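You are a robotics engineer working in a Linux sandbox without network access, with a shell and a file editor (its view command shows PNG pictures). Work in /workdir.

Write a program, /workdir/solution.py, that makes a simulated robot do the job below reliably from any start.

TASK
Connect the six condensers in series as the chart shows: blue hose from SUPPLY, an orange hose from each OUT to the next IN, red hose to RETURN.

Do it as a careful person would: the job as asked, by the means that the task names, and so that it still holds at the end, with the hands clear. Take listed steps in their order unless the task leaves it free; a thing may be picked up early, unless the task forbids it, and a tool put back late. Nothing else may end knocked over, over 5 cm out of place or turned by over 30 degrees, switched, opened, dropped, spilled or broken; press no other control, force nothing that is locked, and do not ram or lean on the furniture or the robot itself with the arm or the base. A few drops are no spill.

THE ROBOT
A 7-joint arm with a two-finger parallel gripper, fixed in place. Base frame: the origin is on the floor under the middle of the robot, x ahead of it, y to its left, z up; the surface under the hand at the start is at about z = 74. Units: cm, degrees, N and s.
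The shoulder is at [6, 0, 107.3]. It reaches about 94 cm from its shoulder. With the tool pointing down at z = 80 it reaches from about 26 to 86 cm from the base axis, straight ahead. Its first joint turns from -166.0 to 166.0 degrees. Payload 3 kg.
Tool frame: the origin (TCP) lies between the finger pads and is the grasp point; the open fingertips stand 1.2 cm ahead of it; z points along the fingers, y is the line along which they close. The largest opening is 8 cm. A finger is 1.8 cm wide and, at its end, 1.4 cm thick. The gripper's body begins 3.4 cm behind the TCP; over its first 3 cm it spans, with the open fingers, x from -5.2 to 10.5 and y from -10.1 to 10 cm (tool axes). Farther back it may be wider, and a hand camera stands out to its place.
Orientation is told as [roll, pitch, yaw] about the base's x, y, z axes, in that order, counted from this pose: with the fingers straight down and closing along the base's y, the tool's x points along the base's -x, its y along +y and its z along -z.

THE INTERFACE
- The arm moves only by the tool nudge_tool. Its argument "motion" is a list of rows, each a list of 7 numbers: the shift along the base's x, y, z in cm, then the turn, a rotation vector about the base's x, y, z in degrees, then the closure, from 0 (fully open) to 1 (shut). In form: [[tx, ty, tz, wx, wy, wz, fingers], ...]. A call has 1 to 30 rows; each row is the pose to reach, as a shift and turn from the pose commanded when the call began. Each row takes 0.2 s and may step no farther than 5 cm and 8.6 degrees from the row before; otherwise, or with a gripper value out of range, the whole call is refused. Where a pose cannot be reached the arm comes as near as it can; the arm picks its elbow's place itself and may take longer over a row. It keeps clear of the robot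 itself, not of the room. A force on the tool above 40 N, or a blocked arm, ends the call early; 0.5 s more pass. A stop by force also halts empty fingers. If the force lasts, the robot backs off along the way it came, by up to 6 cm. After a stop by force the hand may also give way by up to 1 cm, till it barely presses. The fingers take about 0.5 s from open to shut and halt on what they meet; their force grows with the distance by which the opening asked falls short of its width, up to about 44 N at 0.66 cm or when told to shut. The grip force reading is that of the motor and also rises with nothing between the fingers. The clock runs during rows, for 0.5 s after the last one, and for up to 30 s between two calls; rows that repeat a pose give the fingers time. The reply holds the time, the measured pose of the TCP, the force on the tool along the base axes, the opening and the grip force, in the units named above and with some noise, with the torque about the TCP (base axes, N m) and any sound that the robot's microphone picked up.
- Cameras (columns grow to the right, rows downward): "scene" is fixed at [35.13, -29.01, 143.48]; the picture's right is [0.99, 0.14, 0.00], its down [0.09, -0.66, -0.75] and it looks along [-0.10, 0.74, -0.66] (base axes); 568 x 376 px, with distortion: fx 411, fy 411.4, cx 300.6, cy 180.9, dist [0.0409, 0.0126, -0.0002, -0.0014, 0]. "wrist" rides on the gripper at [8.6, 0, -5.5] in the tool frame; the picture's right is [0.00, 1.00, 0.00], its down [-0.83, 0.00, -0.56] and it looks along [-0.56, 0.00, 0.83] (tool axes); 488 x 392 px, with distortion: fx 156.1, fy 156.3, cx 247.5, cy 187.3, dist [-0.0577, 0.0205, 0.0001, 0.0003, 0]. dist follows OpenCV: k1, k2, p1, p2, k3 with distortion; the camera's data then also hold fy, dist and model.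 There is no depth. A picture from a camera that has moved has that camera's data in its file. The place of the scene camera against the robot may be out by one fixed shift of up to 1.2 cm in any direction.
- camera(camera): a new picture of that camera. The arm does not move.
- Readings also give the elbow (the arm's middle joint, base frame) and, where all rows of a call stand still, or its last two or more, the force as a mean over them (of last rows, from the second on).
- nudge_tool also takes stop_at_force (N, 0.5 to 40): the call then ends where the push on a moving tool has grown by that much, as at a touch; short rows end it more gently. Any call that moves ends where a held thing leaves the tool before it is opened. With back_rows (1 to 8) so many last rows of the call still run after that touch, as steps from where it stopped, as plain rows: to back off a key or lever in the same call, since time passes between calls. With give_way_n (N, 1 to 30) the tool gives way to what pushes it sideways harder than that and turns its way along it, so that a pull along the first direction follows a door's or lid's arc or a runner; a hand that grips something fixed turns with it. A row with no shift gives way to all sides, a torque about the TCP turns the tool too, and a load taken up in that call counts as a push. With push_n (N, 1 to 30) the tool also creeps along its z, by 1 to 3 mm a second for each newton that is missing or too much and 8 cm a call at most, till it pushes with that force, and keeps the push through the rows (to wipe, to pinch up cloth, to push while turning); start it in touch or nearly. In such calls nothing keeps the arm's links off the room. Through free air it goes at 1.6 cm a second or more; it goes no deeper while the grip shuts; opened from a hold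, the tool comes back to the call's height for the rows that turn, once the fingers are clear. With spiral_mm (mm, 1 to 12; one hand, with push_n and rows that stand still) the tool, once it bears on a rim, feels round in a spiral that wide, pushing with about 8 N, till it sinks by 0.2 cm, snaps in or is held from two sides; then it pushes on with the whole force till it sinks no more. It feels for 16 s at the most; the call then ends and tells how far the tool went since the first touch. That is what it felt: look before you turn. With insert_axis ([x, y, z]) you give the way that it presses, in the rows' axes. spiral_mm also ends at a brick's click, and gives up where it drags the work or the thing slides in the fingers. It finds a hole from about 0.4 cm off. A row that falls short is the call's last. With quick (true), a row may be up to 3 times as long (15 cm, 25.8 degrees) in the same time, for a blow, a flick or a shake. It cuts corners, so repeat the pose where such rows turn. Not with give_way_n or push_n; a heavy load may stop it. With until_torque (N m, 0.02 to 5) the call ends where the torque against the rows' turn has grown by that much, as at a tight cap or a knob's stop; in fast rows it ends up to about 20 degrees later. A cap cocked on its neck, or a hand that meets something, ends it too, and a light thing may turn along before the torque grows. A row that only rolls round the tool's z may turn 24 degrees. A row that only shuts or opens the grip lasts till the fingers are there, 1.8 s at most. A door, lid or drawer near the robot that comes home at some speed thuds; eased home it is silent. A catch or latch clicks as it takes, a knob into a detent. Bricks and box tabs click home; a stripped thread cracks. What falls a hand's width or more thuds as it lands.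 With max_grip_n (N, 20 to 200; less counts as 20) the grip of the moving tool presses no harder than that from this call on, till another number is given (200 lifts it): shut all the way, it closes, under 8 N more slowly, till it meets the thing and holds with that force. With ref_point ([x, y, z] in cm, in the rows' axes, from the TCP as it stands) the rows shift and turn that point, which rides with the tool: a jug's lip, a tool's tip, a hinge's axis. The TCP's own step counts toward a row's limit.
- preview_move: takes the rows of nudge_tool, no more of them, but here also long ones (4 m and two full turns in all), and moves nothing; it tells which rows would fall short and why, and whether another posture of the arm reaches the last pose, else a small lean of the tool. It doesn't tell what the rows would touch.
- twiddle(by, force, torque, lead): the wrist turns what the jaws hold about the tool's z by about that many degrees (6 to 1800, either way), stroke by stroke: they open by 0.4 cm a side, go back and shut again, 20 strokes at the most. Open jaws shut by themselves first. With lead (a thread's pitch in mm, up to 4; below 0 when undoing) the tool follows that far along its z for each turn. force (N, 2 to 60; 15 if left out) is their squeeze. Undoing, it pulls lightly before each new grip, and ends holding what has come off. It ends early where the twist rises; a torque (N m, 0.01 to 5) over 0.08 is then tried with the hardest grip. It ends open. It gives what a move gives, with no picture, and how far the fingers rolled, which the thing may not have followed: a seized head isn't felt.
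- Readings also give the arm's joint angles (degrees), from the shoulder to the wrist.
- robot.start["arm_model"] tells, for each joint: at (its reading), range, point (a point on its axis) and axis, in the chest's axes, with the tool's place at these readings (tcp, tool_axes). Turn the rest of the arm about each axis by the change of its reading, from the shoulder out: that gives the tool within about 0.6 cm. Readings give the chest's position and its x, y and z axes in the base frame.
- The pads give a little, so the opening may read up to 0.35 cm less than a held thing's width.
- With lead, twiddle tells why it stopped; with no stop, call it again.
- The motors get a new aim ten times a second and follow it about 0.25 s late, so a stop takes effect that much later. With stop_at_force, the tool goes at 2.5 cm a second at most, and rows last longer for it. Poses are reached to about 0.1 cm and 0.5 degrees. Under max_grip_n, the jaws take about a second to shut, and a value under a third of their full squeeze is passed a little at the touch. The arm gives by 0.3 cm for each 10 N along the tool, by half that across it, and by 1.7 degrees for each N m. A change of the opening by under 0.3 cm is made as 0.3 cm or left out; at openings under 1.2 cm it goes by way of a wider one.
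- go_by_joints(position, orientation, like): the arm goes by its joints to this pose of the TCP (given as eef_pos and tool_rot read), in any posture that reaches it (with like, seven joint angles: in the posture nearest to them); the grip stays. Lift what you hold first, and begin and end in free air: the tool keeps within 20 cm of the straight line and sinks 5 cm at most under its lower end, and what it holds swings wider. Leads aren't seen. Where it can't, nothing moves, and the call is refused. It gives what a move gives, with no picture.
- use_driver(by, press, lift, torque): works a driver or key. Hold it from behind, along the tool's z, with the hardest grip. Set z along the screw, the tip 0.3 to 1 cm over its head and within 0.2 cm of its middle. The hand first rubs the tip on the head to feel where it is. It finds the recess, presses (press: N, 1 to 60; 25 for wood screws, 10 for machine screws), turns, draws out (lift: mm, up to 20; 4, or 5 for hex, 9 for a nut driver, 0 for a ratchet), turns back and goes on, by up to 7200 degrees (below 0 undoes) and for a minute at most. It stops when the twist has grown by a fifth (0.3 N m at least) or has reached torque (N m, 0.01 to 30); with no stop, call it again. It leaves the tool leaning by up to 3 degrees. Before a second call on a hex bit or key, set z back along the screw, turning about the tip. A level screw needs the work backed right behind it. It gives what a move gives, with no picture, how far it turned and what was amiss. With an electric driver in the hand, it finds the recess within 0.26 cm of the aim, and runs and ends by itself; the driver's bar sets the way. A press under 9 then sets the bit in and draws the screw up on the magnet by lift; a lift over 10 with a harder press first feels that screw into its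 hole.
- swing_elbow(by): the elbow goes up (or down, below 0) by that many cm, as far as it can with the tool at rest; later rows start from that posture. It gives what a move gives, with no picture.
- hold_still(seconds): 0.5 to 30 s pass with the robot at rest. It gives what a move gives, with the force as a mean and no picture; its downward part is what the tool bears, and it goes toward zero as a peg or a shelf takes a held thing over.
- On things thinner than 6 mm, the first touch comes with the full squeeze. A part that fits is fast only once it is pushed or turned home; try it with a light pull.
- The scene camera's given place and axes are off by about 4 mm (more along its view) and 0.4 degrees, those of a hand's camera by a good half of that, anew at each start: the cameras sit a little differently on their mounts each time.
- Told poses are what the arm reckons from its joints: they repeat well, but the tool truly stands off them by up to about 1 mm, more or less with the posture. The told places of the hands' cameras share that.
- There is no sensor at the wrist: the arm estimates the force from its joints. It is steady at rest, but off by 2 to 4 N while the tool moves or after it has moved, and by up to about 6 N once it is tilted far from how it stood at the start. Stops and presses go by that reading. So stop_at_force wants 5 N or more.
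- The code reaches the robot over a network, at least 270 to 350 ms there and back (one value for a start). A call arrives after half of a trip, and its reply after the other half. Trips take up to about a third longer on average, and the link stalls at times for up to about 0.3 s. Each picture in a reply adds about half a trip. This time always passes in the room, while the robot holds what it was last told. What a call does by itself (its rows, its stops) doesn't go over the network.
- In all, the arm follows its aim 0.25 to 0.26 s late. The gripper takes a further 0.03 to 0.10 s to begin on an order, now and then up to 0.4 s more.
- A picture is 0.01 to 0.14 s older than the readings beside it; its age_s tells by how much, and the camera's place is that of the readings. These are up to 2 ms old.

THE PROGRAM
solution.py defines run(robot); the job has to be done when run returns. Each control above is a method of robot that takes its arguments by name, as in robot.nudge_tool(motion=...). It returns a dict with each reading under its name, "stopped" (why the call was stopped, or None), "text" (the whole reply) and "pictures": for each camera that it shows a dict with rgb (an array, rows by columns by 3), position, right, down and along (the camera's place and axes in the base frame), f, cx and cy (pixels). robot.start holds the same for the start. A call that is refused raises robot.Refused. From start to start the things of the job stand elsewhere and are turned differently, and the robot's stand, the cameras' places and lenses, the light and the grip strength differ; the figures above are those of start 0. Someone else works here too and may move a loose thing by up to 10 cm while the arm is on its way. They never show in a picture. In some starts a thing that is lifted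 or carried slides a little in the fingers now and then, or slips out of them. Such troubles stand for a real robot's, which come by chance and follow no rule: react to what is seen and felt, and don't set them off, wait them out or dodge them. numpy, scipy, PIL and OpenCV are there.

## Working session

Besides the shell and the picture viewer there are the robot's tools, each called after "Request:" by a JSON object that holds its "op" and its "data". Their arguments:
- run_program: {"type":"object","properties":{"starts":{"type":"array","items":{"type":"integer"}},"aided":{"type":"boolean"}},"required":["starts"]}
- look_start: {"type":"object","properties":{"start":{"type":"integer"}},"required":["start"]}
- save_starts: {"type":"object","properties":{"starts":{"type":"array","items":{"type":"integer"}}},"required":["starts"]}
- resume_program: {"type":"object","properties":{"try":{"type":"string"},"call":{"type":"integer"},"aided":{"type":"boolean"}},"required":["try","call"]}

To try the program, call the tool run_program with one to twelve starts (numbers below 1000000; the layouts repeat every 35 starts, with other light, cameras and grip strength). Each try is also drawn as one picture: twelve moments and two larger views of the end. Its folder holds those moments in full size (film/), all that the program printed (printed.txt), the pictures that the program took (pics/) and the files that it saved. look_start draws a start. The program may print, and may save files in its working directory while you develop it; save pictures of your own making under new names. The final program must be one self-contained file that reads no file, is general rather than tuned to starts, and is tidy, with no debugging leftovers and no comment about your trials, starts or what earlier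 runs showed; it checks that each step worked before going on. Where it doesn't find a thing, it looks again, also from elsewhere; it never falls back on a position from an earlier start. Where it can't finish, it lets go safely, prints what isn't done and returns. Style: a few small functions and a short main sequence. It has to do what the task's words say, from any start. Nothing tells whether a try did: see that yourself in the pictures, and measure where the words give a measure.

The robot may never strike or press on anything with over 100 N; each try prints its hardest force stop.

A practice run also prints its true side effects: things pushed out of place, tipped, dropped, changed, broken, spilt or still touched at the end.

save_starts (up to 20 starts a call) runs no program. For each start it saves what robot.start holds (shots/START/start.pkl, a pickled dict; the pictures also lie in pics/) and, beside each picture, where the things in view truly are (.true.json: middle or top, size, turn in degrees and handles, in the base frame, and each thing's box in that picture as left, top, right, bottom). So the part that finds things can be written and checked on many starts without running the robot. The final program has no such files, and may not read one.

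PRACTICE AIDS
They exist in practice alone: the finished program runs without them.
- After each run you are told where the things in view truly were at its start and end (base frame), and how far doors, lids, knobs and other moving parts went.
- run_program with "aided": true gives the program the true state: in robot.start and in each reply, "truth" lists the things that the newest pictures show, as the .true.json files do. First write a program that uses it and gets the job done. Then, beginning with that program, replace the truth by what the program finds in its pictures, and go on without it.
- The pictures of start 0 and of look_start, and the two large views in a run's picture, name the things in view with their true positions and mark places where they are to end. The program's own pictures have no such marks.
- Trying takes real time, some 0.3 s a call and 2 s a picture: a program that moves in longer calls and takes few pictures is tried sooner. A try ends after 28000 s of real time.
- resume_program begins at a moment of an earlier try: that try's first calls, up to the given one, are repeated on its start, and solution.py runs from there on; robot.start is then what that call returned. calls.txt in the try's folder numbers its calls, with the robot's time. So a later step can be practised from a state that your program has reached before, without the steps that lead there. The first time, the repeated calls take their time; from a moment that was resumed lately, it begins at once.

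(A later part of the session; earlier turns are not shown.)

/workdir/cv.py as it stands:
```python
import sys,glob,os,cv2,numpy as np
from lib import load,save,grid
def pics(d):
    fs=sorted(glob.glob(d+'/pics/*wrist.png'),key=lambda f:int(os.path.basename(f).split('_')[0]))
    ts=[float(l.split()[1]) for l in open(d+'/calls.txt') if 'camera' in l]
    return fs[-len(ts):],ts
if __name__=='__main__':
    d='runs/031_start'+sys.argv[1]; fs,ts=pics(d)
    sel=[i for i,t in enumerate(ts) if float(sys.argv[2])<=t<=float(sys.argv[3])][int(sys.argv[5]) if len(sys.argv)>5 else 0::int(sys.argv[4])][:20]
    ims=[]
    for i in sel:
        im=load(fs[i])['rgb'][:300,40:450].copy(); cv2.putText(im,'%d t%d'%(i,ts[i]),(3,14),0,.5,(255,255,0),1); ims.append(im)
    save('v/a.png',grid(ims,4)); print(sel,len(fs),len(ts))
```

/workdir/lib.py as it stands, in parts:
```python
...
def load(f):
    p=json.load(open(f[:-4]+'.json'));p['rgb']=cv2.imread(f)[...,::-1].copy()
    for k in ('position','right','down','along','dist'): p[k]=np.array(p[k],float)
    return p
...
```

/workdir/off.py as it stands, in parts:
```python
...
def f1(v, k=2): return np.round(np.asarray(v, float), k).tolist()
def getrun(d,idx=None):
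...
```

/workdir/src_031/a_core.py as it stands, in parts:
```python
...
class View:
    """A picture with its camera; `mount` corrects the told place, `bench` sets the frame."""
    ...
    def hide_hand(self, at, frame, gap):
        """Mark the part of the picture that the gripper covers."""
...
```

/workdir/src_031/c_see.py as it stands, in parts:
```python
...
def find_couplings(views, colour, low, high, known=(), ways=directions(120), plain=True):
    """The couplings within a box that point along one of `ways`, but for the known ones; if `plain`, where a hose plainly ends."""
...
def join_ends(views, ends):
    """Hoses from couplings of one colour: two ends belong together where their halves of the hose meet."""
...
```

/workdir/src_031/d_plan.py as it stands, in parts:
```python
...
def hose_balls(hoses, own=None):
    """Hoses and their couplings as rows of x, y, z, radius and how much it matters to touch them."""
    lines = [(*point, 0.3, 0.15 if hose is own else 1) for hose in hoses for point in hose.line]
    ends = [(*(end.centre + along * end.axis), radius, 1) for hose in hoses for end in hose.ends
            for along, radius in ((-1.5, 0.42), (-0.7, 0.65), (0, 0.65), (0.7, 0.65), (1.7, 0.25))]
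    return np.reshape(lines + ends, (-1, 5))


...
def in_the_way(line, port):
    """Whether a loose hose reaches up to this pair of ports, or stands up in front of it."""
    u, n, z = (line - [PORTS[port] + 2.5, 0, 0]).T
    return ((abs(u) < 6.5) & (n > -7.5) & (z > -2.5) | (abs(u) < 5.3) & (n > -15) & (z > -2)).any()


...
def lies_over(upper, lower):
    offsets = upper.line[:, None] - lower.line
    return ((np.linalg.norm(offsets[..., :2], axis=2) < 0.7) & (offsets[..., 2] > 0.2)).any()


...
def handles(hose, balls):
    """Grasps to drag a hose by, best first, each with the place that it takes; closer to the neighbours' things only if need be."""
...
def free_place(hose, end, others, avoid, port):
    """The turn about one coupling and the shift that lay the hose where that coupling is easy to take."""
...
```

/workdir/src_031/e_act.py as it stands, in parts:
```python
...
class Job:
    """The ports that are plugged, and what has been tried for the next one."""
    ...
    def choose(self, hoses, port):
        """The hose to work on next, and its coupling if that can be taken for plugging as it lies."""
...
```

View /workdir/v/a.png

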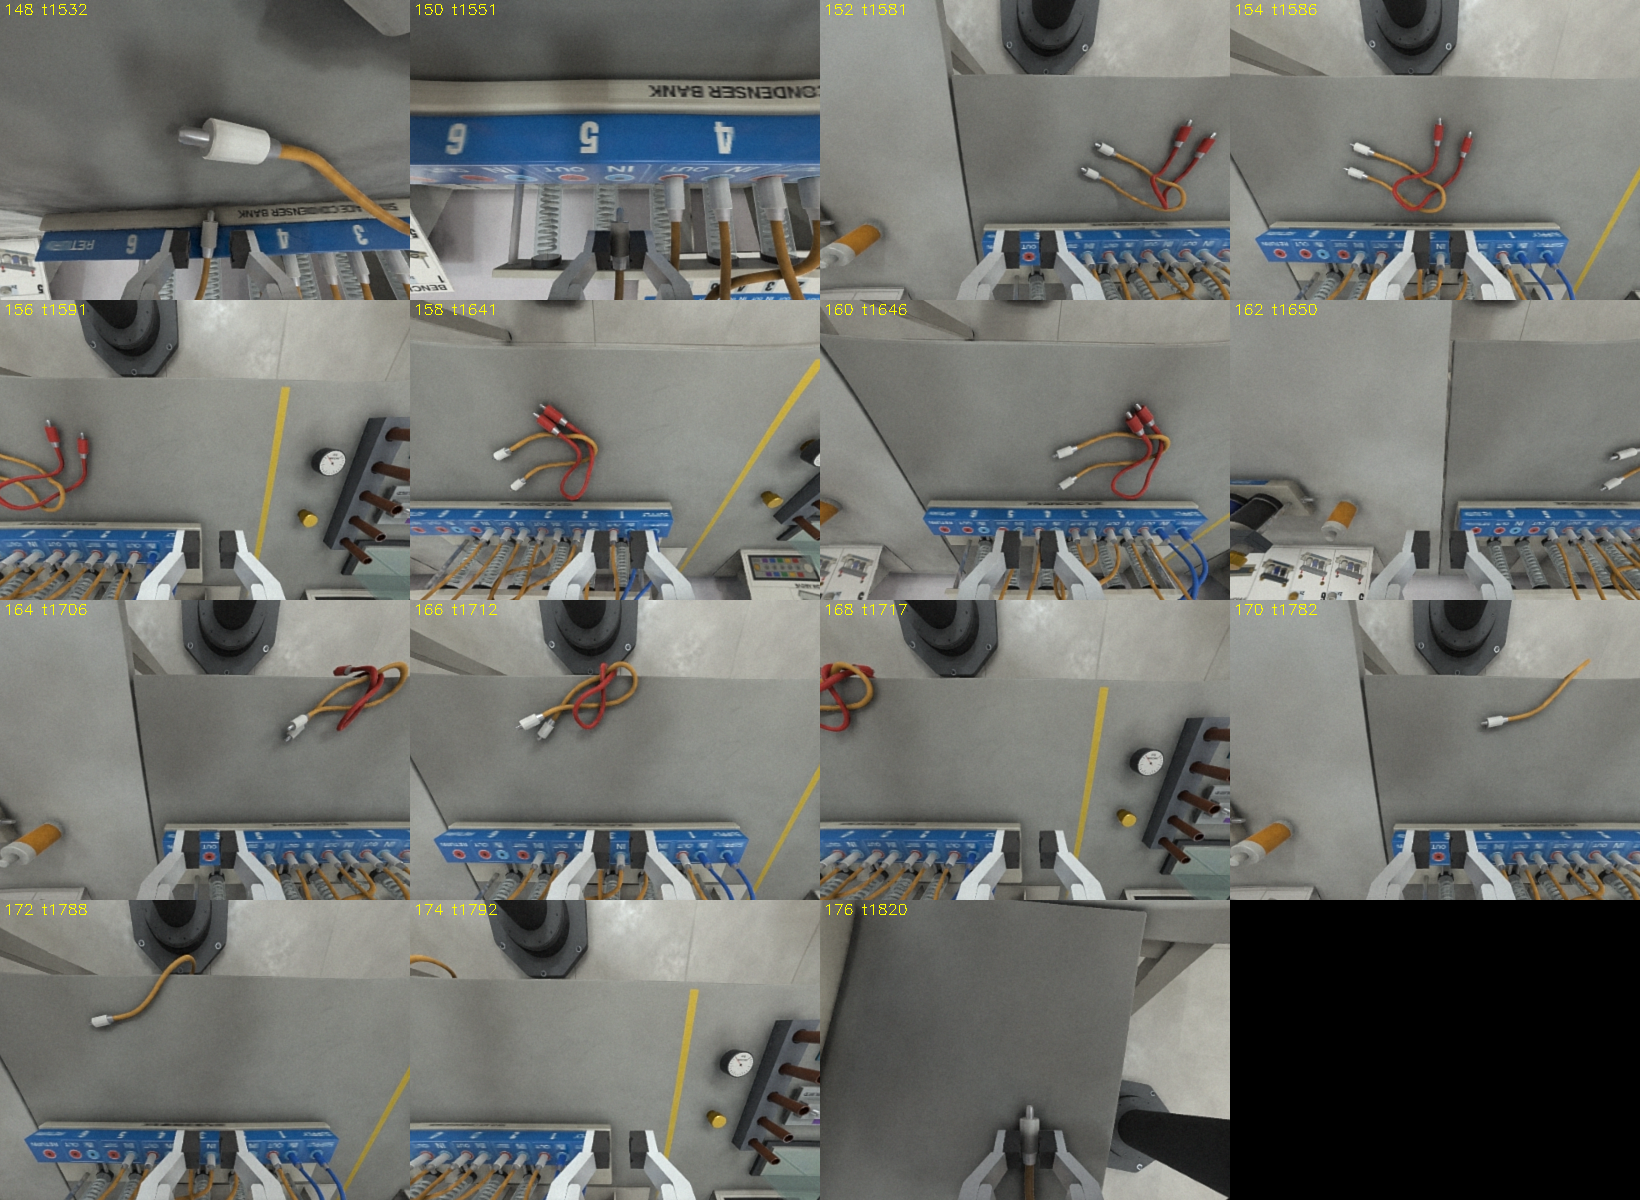

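View /workdir/runs/031_start26538/film.png

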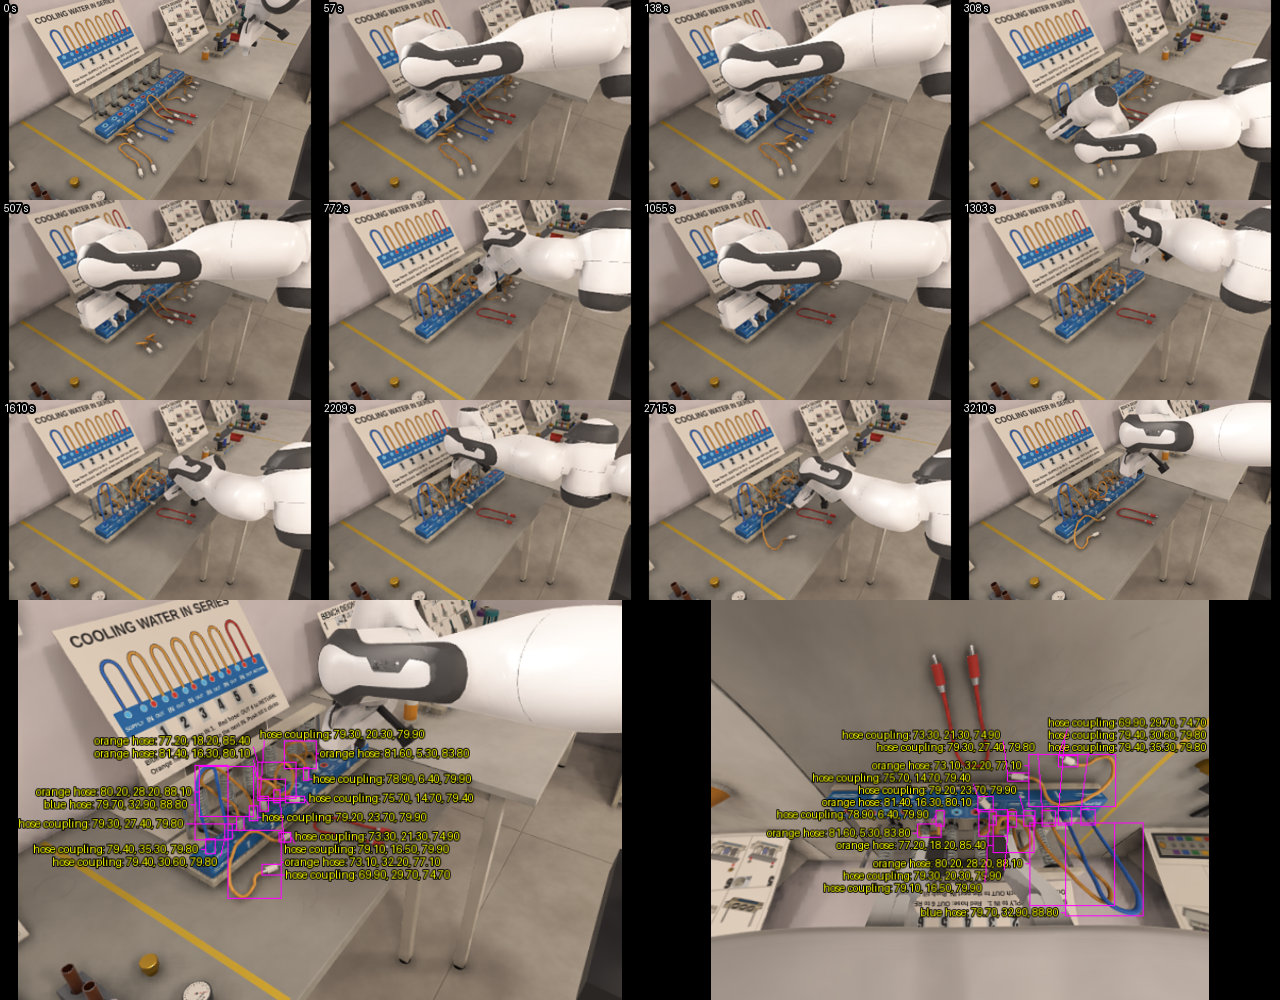

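View /workdir/runs/031_start66004/film.png

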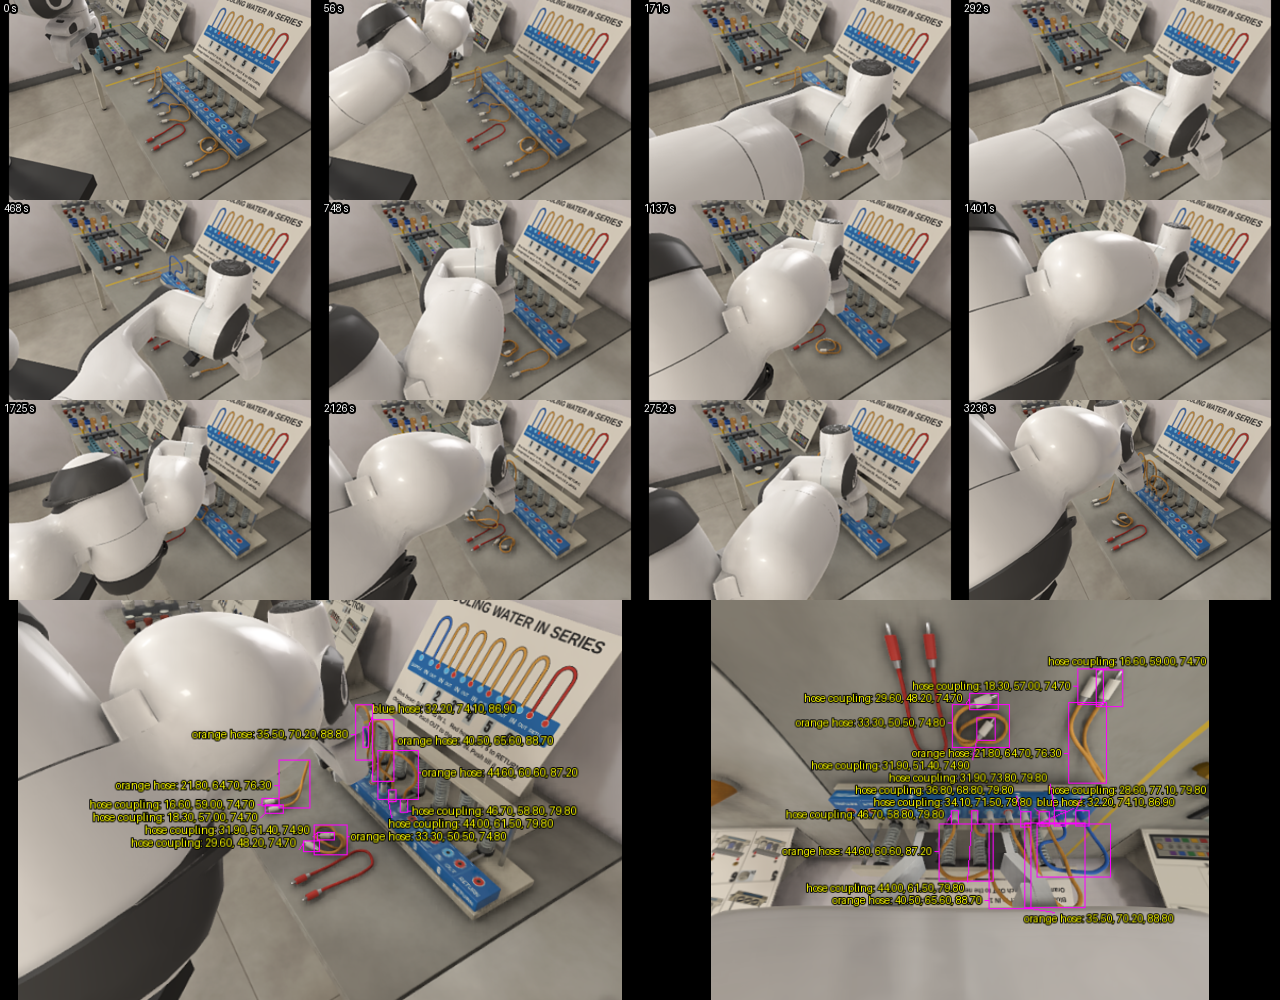

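View /workdir/runs/031_start51484/film.png

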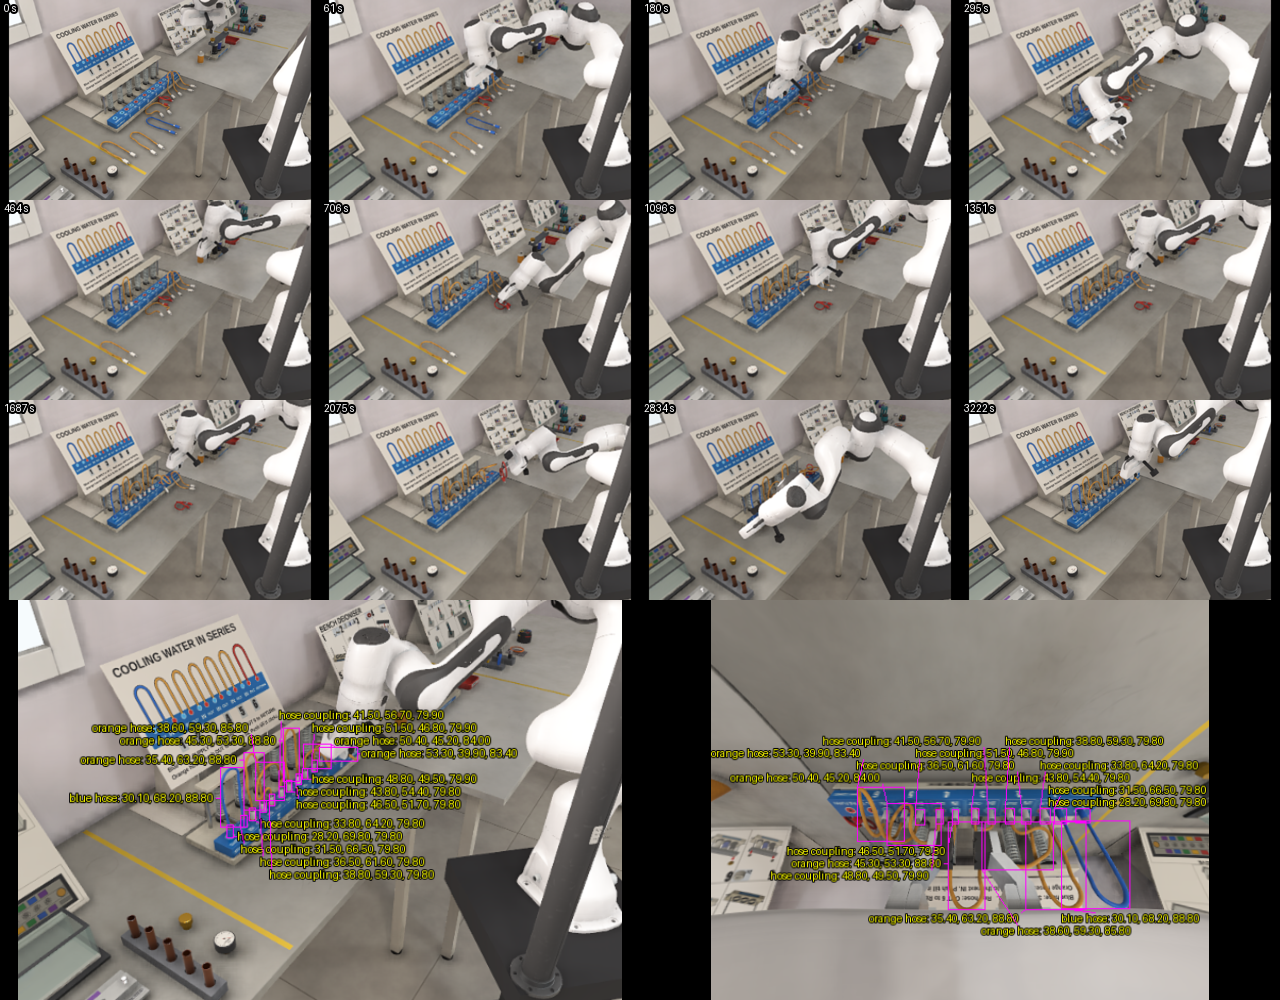

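```bash
cd /workdir && cat > t49.py <<'EOF'
from off import *
from cv import pics
import types
def note(*a):
    if a[0] in ('free place','pair','choices'): print(*a)
L,bench,_=getrun('runs/030_start156')
fs,ts=pics('runs/031_start3166')
def view(i):
    v=View(load(fs[i]),bench); r,d,a=v.axes; x,z=-.83*d-.56*a,-.56*d+.83*a
    return v.hide_hand(v.eye-8.6*x+5.5*z,np.c_[x,r,z],1.3)
k=int(sys.argv[1]); views=[view(i) for i in range(k,k+6)]
ends=[find_couplings(views,c,[-2,-33,-4.7],[50,-3,-1]) for c in (0,1)]
hoses=[h for some in ends for h in join_ends(views,some)]
pickle.dump([(h.colour,[tuple(e) for e in h.ends],h.line) for h in hoses],open('t49_%d.pkl'%k,'wb'))
for h in hoses: print(h.colour,[(f1(e.centre,1),f1(e.axis,1),f1(e.score)) for e in h.ends],f1(h.line[::4],1))
def hardness(h): return 0
j=Job(types.SimpleNamespace(reaches=lambda *a:True))
hose,end=j.choose(hoses,10); print('chosen',hose.colour,end)
print('hindering',[(o.colour,in_the_way(o.line,10),lies_over(o,hose)) for o in hoses if o is not hose])
for h in hoses:
    g=handles(h,hose_balls(hoses,h)); print(h.colour,[(f1(a.cost),f1(p.centre,1)) for a,p in g[:3]])
    if not g: continue
    e=min(h.ends,key=lambda e:np.linalg.norm(e.centre-g[0][1].centre))
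    sp,sh=free_place(h,e,[o for o in hoses if o is not h],[],10)
    for o in hoses: print('   carried',o.colour,f1(((hose_balls([o])[:,:3]-e.centre)@sp.T+e.centre+sh)[:,1].min(),1))
EOF
(python3 t49.py 157 > p1.out 2>&1 &  python3 t49.py 163 > p2.out 2>&1; wait); cat p1.out; echo; cat p2.out; awk '$2>1650 && $2<1785' runs/031_start3166/calls.txt | awk '{printf "%s:%s ",$2,substr($4,1,3)}'; python3 cv.py 3166 1638 1720 1
```

```text
0 [([25.3, -15.1, -4.1], [0.9, 0.4, 0.1], 0.78), ([24.4, -9.9, -3.1], [0.8, 0.5, 0.2], 0.74)] [[23.5, -15.8, -4.3], [20.7, -17.1, -4.8], [17.9, -18.0, -4.1], [15.0, -18.3, -3.2], [11.9, -18.0, -3.2], [10.1, -16.3, -3.7], [12.0, -14.0, -3.8], [14.9, -13.1, -4.4], [17.9, -12.7, -4.7], [20.9, -12.1, -4.1]]
1 [([16.6, -19.8, -3.7], [0.7, -0.7, -0.1], 0.76), ([15.5, -20.8, -4.1], [0.8, -0.6, -0.1], 0.72)] [[15.2, -18.5, -3.4], [12.9, -16.4, -3.3], [13.3, -13.6, -3.7], [15.5, -11.3, -3.7], [16.4, -9.2, -2.0], [15.3, -9.1, -0.6], [12.6, -10.2, -0.6], [11.5, -12.5, -2.4], [11.0, -15.4, -3.3], [12.2, -18.2, -3.6]]
Traceback (most recent call last):
  File "/workdir/t49.py", line 18, in <module>
    hose,end=j.choose(hoses,10); print('chosen',hose.colour,end)
             ~~~~~~~~^^^^^^^^^^
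  File "<string>", line 407, in choose
NameError: name 'hardness' is not defined. Did you mean: 'handles'?

0 [([30.8, -21.9, -2.0], [0.8, 0.4, 0.4], 0.77), ([29.8, -20.7, -4.1], [0.7, 0.7, 0.0], 0.56)] [[29.2, -22.6, -2.8], [26.8, -23.9, -4.3], [24.8, -26.1, -4.6], [22.0, -27.2, -4.0], [19.2, -28.6, -4.2], [17.0, -28.2, -4.6], [19.4, -28.4, -3.5], [22.1, -27.3, -4.2], [24.8, -26.0, -4.7], [27.1, -23.9, -4.5]]
Traceback (most recent call last):
  File "/workdir/t49.py", line 18, in <module>
    hose,end=j.choose(hoses,10); print('chosen',hose.colour,end)
             ~~~~~~~~^^^^^^^^^^
  File "<string>", line 407, in choose
NameError: name 'hardness' is not defined. Did you mean: 'handles'?
1650.5:nud 1650.8:cam 1666.4:pre 1666.8:pre 1667.8:nud 1669.7:nud 1671.5:nud 1672.6:nud 1676.2:nud 1677.7:nud 1680.7:nud 1682.4:nud 1684.5:nud 1691.3:nud 1692.9:nud 1694.5:nud 1696.7:nud 1698.0:nud 1699.8:nud 1701.7:nud 1702.7:nud 1704.0:nud 1704.3:cam 1706.3:nud 1706.7:cam 1708.7:nud 1709.0:cam 1711.8:nud 1712.2:cam 1714.2:nud 1714.5:cam 1717.2:nud 1717.6:cam 1729.6:pre 1730.0:pre 1731.3:nud 1733.3:nud 1736.5:nud 1737.6:go_ 1739.0:go_ 1740.2:go_ 1741.4:nud 1745.0:nud 1746.5:nud 1747.7:nud 1749.5:nud 1753.1:nud 1756.5:nud 1758.2:nud 1759.3:nud 1760.8:nud 1764.2:nud 1766.7:go_ 1768.2:go_ 1769.4:go_ 1771.5:nud 1773.8:go_ 1775.8:go_ 1777.8:nud 1778.8:nud 1780.0:nud 1780.4:cam 1782.4:nud 1782.7:cam 1784.7:nud [157, 158, 159, 160, 161, 162, 163, 164, 165, 166, 167, 168] 294 294
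```

View /workdir/v/a.png

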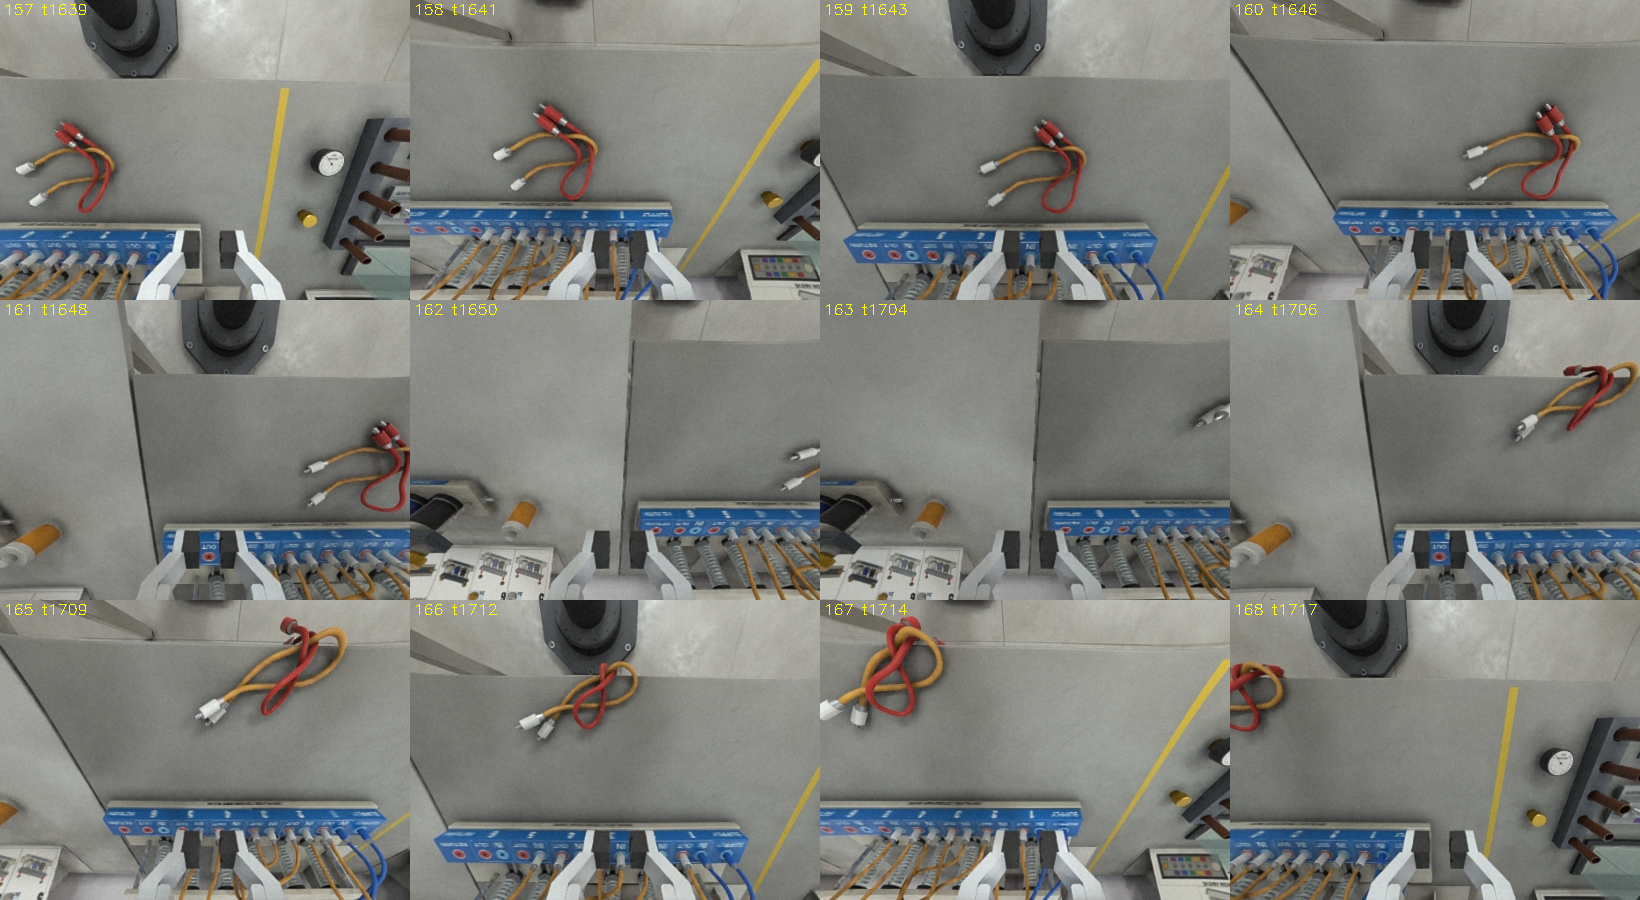

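```bash
cd /workdir && python3 cv.py 51484 1950 3230 8 && cp v/a.png v/b.png && python3 cv.py 26538 1250 3230 12
```

```text
[183, 191, 199, 207, 215, 223, 231, 239, 247, 255, 263, 271, 279, 287, 295, 303, 311, 319, 327] 335 335
[115, 127, 139, 151, 163, 175, 187, 199, 211, 223, 235, 247, 259, 271, 283, 295, 307, 319, 331, 343] 426 426
```

View /workdir/v/b.png

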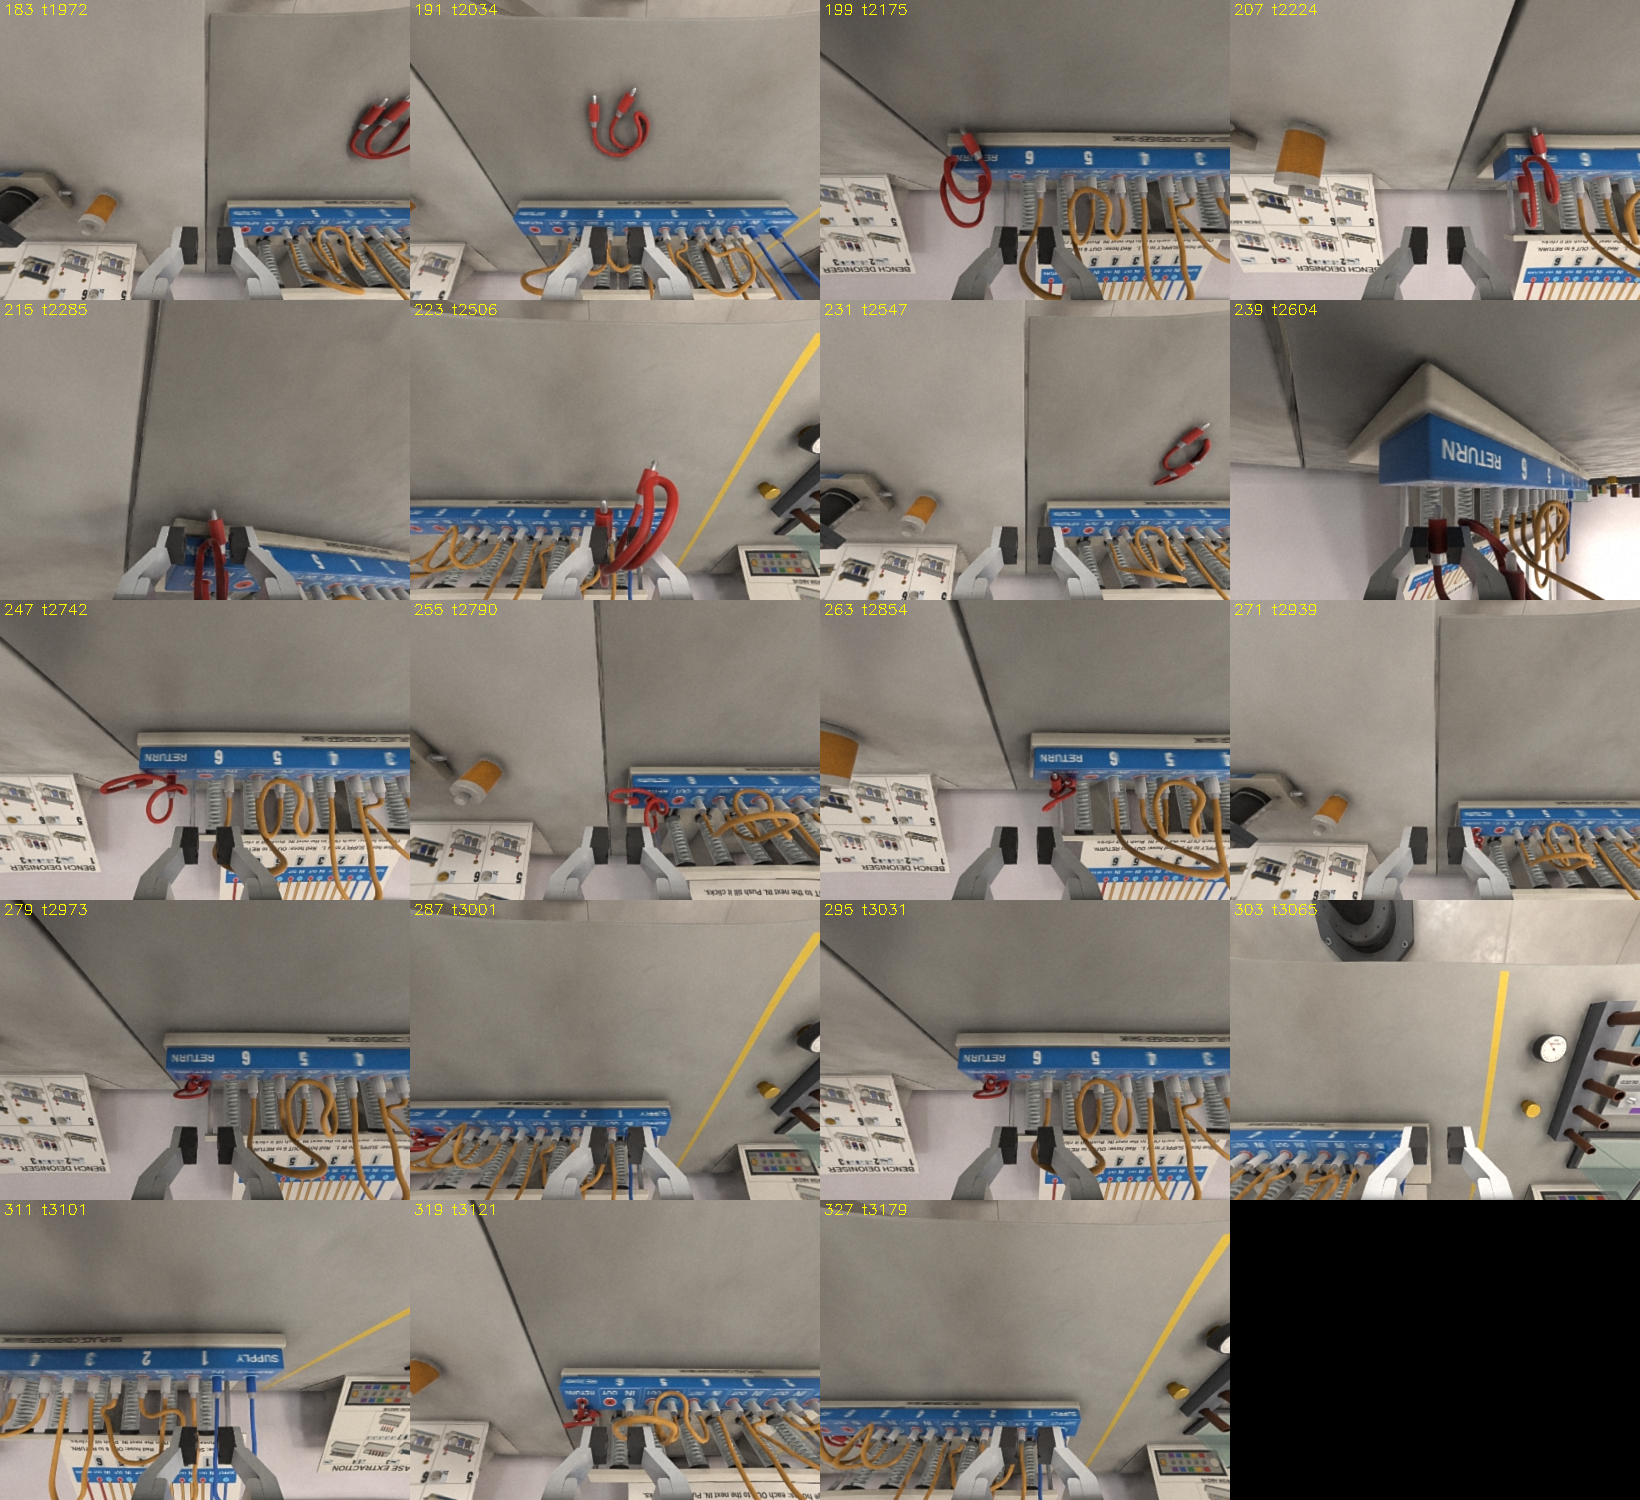

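View /workdir/v/a.png

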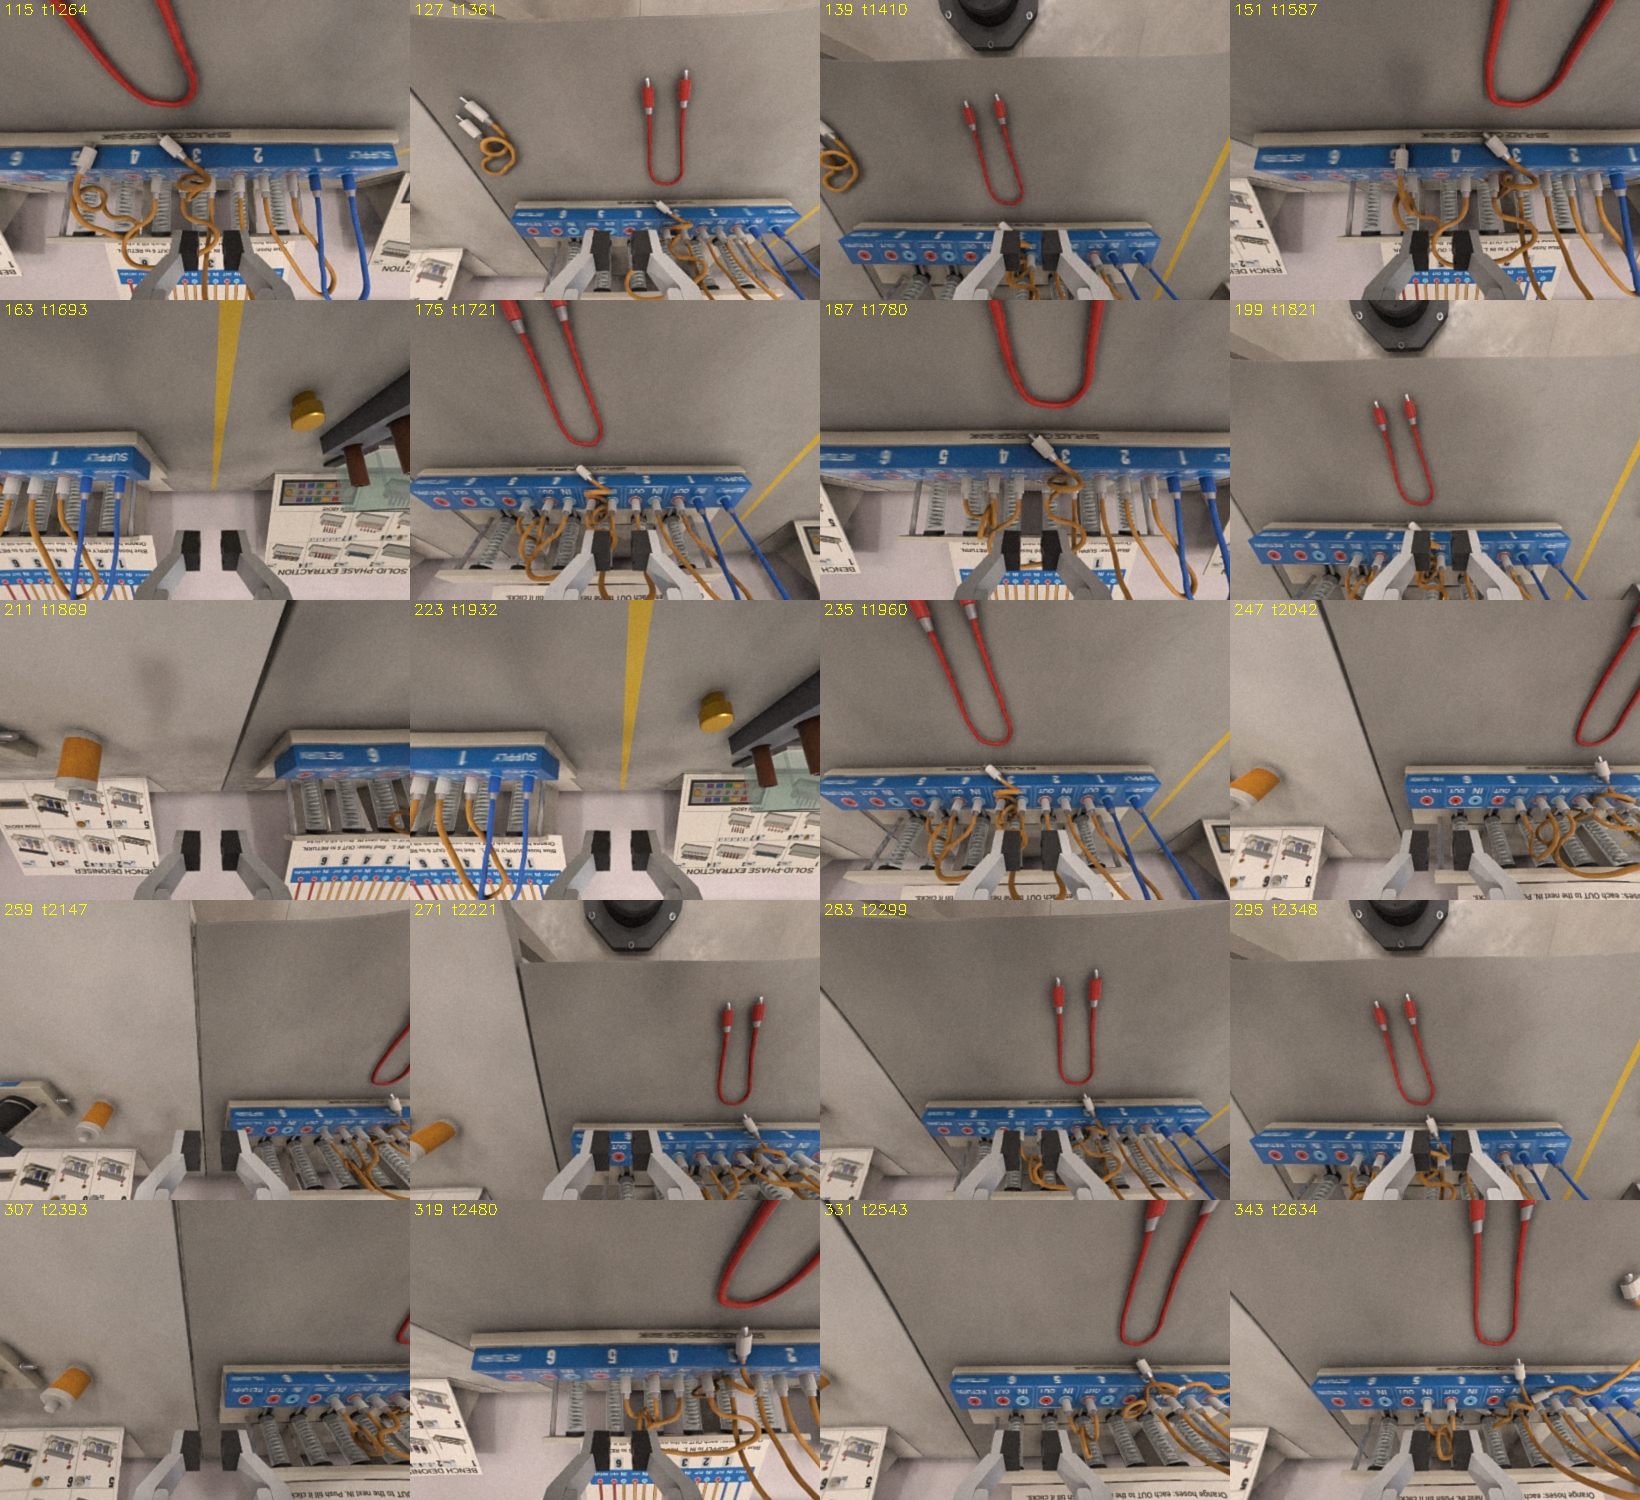

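```bash
cd /workdir && grep -n "TIME_LIMIT" -r src/ solution.py && cat fin.sh && cmp solution.py solution_031.py && wc -l solution.py
```

```text
src/e_act.py:593:    while arm.reply["time_s"] < TIME_LIMIT:
src/a_core.py:19:TIME_LIMIT = 3200
solution.py:19:TIME_LIMIT = 3200
solution.py:1415:    while arm.reply["time_s"] < TIME_LIMIT:
cat src/[a-y]_*.py | grep -v "# DEBUG$" > solution.py && python3 -c "import solution"
1423 solution.py
```

```bash
cd /workdir && sed -n 1,40p solution.py && sed -n 1370,1423p solution.py && grep -n "#" solution.py | head -40
```

```text
"""Connect six condensers in series: blue hose, five orange hoses, red hose.

The manifold is found in the pictures and gives the frame for all else. For each pair of ports a loose hose is found,
dragged free if need be, and plugged in end by end. A port counts as plugged once its coupling has clicked home and
as long as it is seen to sit there. Units are cm, degrees, N and s.
"""
from collections import namedtuple
from contextlib import suppress
from itertools import combinations, product

import cv2
import numpy as np
from scipy.optimize import least_squares
from scipy.spatial import cKDTree
from scipy.spatial.transform import Rotation

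UP = np.array([0.0, 0.0, 1.0])
TOOL_DOWN = np.diag([-1.0, 1.0, -1.0])
TIME_LIMIT = 3200
TABLE = 74.0
PORT_HEIGHT = 4.8
PORTS = np.array([0] + [4.7 + 7 * k + d for k in range(6) for d in (0, 3.2)] + [47.6])
PORT_NAMES = ["SUPPLY", *(f"{side} {k}" for k in range(1, 7) for side in ("IN", "OUT")), "RETURN"]
HOSE_LENGTH, STEP = 29.6, 0.78
LYING = 0.65 - PORT_HEIGHT
MANIFOLD = np.array([[-3, -3.1, -PORT_HEIGHT], [50.7, 2, 0]])
# Boxes that the hand keeps out of: manifold, table, base plate, condenser rack, chart, the neighbours' things.
SOLIDS = np.array([MANIFOLD, [[-99, -99, -99], [99, 99, -PORT_HEIGHT]], [[-3.5, -3.6, -9], [51.2, 12, -2.9]],
                   [[-3, 6, -9], [51, 14, 9.8]], [[-9, 16, -9], [60, 40, 35]],
                   [[73, -12, -9], [99, 40, 12]], [[-99, -24, -9], [-13.5, 0, -0.6]], [[-99, -30, -9], [-21, 40, 6]]])
POSTS = np.array([[[-0.6, -0.3, 0], [48.2, 0.3, 2.5]]])
TILTS = [44, 48, 51, 54, 38, 32]
# Ways to come at a coupling under its own coil: turn about the vertical, tilts, hold behind its middle, forward slope.
STYLES = [(0, [62], 0.75, 0), (33, [56], 0.9, 0), (0, [48, 54], 0.65, 0.3), (-25, [62], 0.7, 0), (30, [48, 54], 0.5, 0), (20, [64], 0.6, 0.2)]
# Places at which to feel for a port, around the expected one.
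POKES = np.array([(0, 0), (0, -0.3), (0, 0.3), (0.15, 0), (0, 0.6), (0, -0.6), (0, 0.9), (0, 1.2), (0, -0.9), (-0.3, 0)])
# What a pixel shows: a hose colour, white, anything but the hand, anything but the hand or an orange hose.
ORANGE, RED, BLUE, WHITE, CLEAR, UNCOVERED = range(6)
HUES = {ORANGE: (61, 17), RED: (4, 22), BLUE: (-124, 18)}

    def fetch_stray(self, colour, left, right):
        """Bring a loose hose that lies on or behind the manifold back to the table."""
        return self.fetch(colour, view_ports(self.arm, left, right), [left - 12, -3.5, 1.2 if colour == BLUE else 0], [right + 14, 7, 10])

    def check(self):
        """Strike out the ports whose couplings have come out; after a pop, plug those anew that the views leave in doubt."""
        arm = self.arm
        views = view_ports(arm, 0, PORTS[max(self.plugged)])
        states = {port: port_state(views, port) for port in sorted(self.plugged, reverse=True)}
        lost = {port for port, state in states.items() if state is False}
        self.plugged -= lost
        doubtful = {port for port, state in states.items() if state is None}
        self.unsure = doubtful & self.unsure
        unexplained = arm.pops - len(lost)
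        for port in sorted(doubtful, reverse=True):
            if unexplained > 0 or port in self.unsure and len(self.plugged) == len(PORTS):
                arm.pops = 0
                self.plugged.discard(port)
                self.unsure.discard(port)
                if not self.connect(port, Hose(seated(port).colour, [seated(port)], []), []):
                    self.plugged.add(port)
                    self.unsure.add(port)
                unexplained += arm.pops - 1
        arm.pops, self.misses, self.dropped = 0, 0, len(self.plugged) < len(states)

    def work(self):
        """Take the next step; False once all ports are plugged and seen to be, or a hose is nowhere to be found."""
        if self.plugged and (self.arm.pops or len(self.plugged) == len(PORTS)):
            self.check()
        if len(self.plugged) == len(PORTS) or self.vain > 4:
            return False
        port = min(set(range(len(PORTS))) - self.plugged)
        if port ^ 1 in self.plugged:
            self.finish_hose(port)
        else:
            self.start_hose(port)
        return True


def run(robot):
    arm = Arm(robot)
    if not set_up(arm):
        print("Nothing is connected: the manifold was not found.")
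        return
    job = Job(arm)
    while arm.reply["time_s"] < TIME_LIMIT:
        try:
            if not job.work():
                break
        except (robot.Refused, ValueError):
            let_go(arm, arm.frame[:, 2], 2.4)
    arm.travel([24, -16, 16], hand_frame(10))
    missing = [name for port, name in enumerate(PORT_NAMES) if port not in job.plugged - job.unsure]
    print("Not surely connected: " + ", ".join(missing) if missing else "All hoses are connected.")
27:# Boxes that the hand keeps out of: manifold, table, base plate, condenser rack, chart, the neighbours' things.
33:# Ways to come at a coupling under its own coil: turn about the vertical, tilts, hold behind its middle, forward slope.
35:# Places at which to feel for a port, around the expected one.
37:# What a pixel shows: a hose colour, white, anything but the hand, anything but the hand or an orange hose.
41:# Points on a coupling: distance from the sleeve's middle toward the tip, radius, degrees from the camera's side.
48:# Its exact outline: flanks (distance, offset across), steps (the same, outer and inner radius), the round tip.
77:# Frames, cameras and the manifold.
246:# The arm.
409:# Seeing couplings and hoses.
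676:# Planning grasps and places.
848:# Handling: looking around, taking, dragging and plugging.
1219:# The job: one pair of ports after the other, from SUPPLY to RETURN.
```

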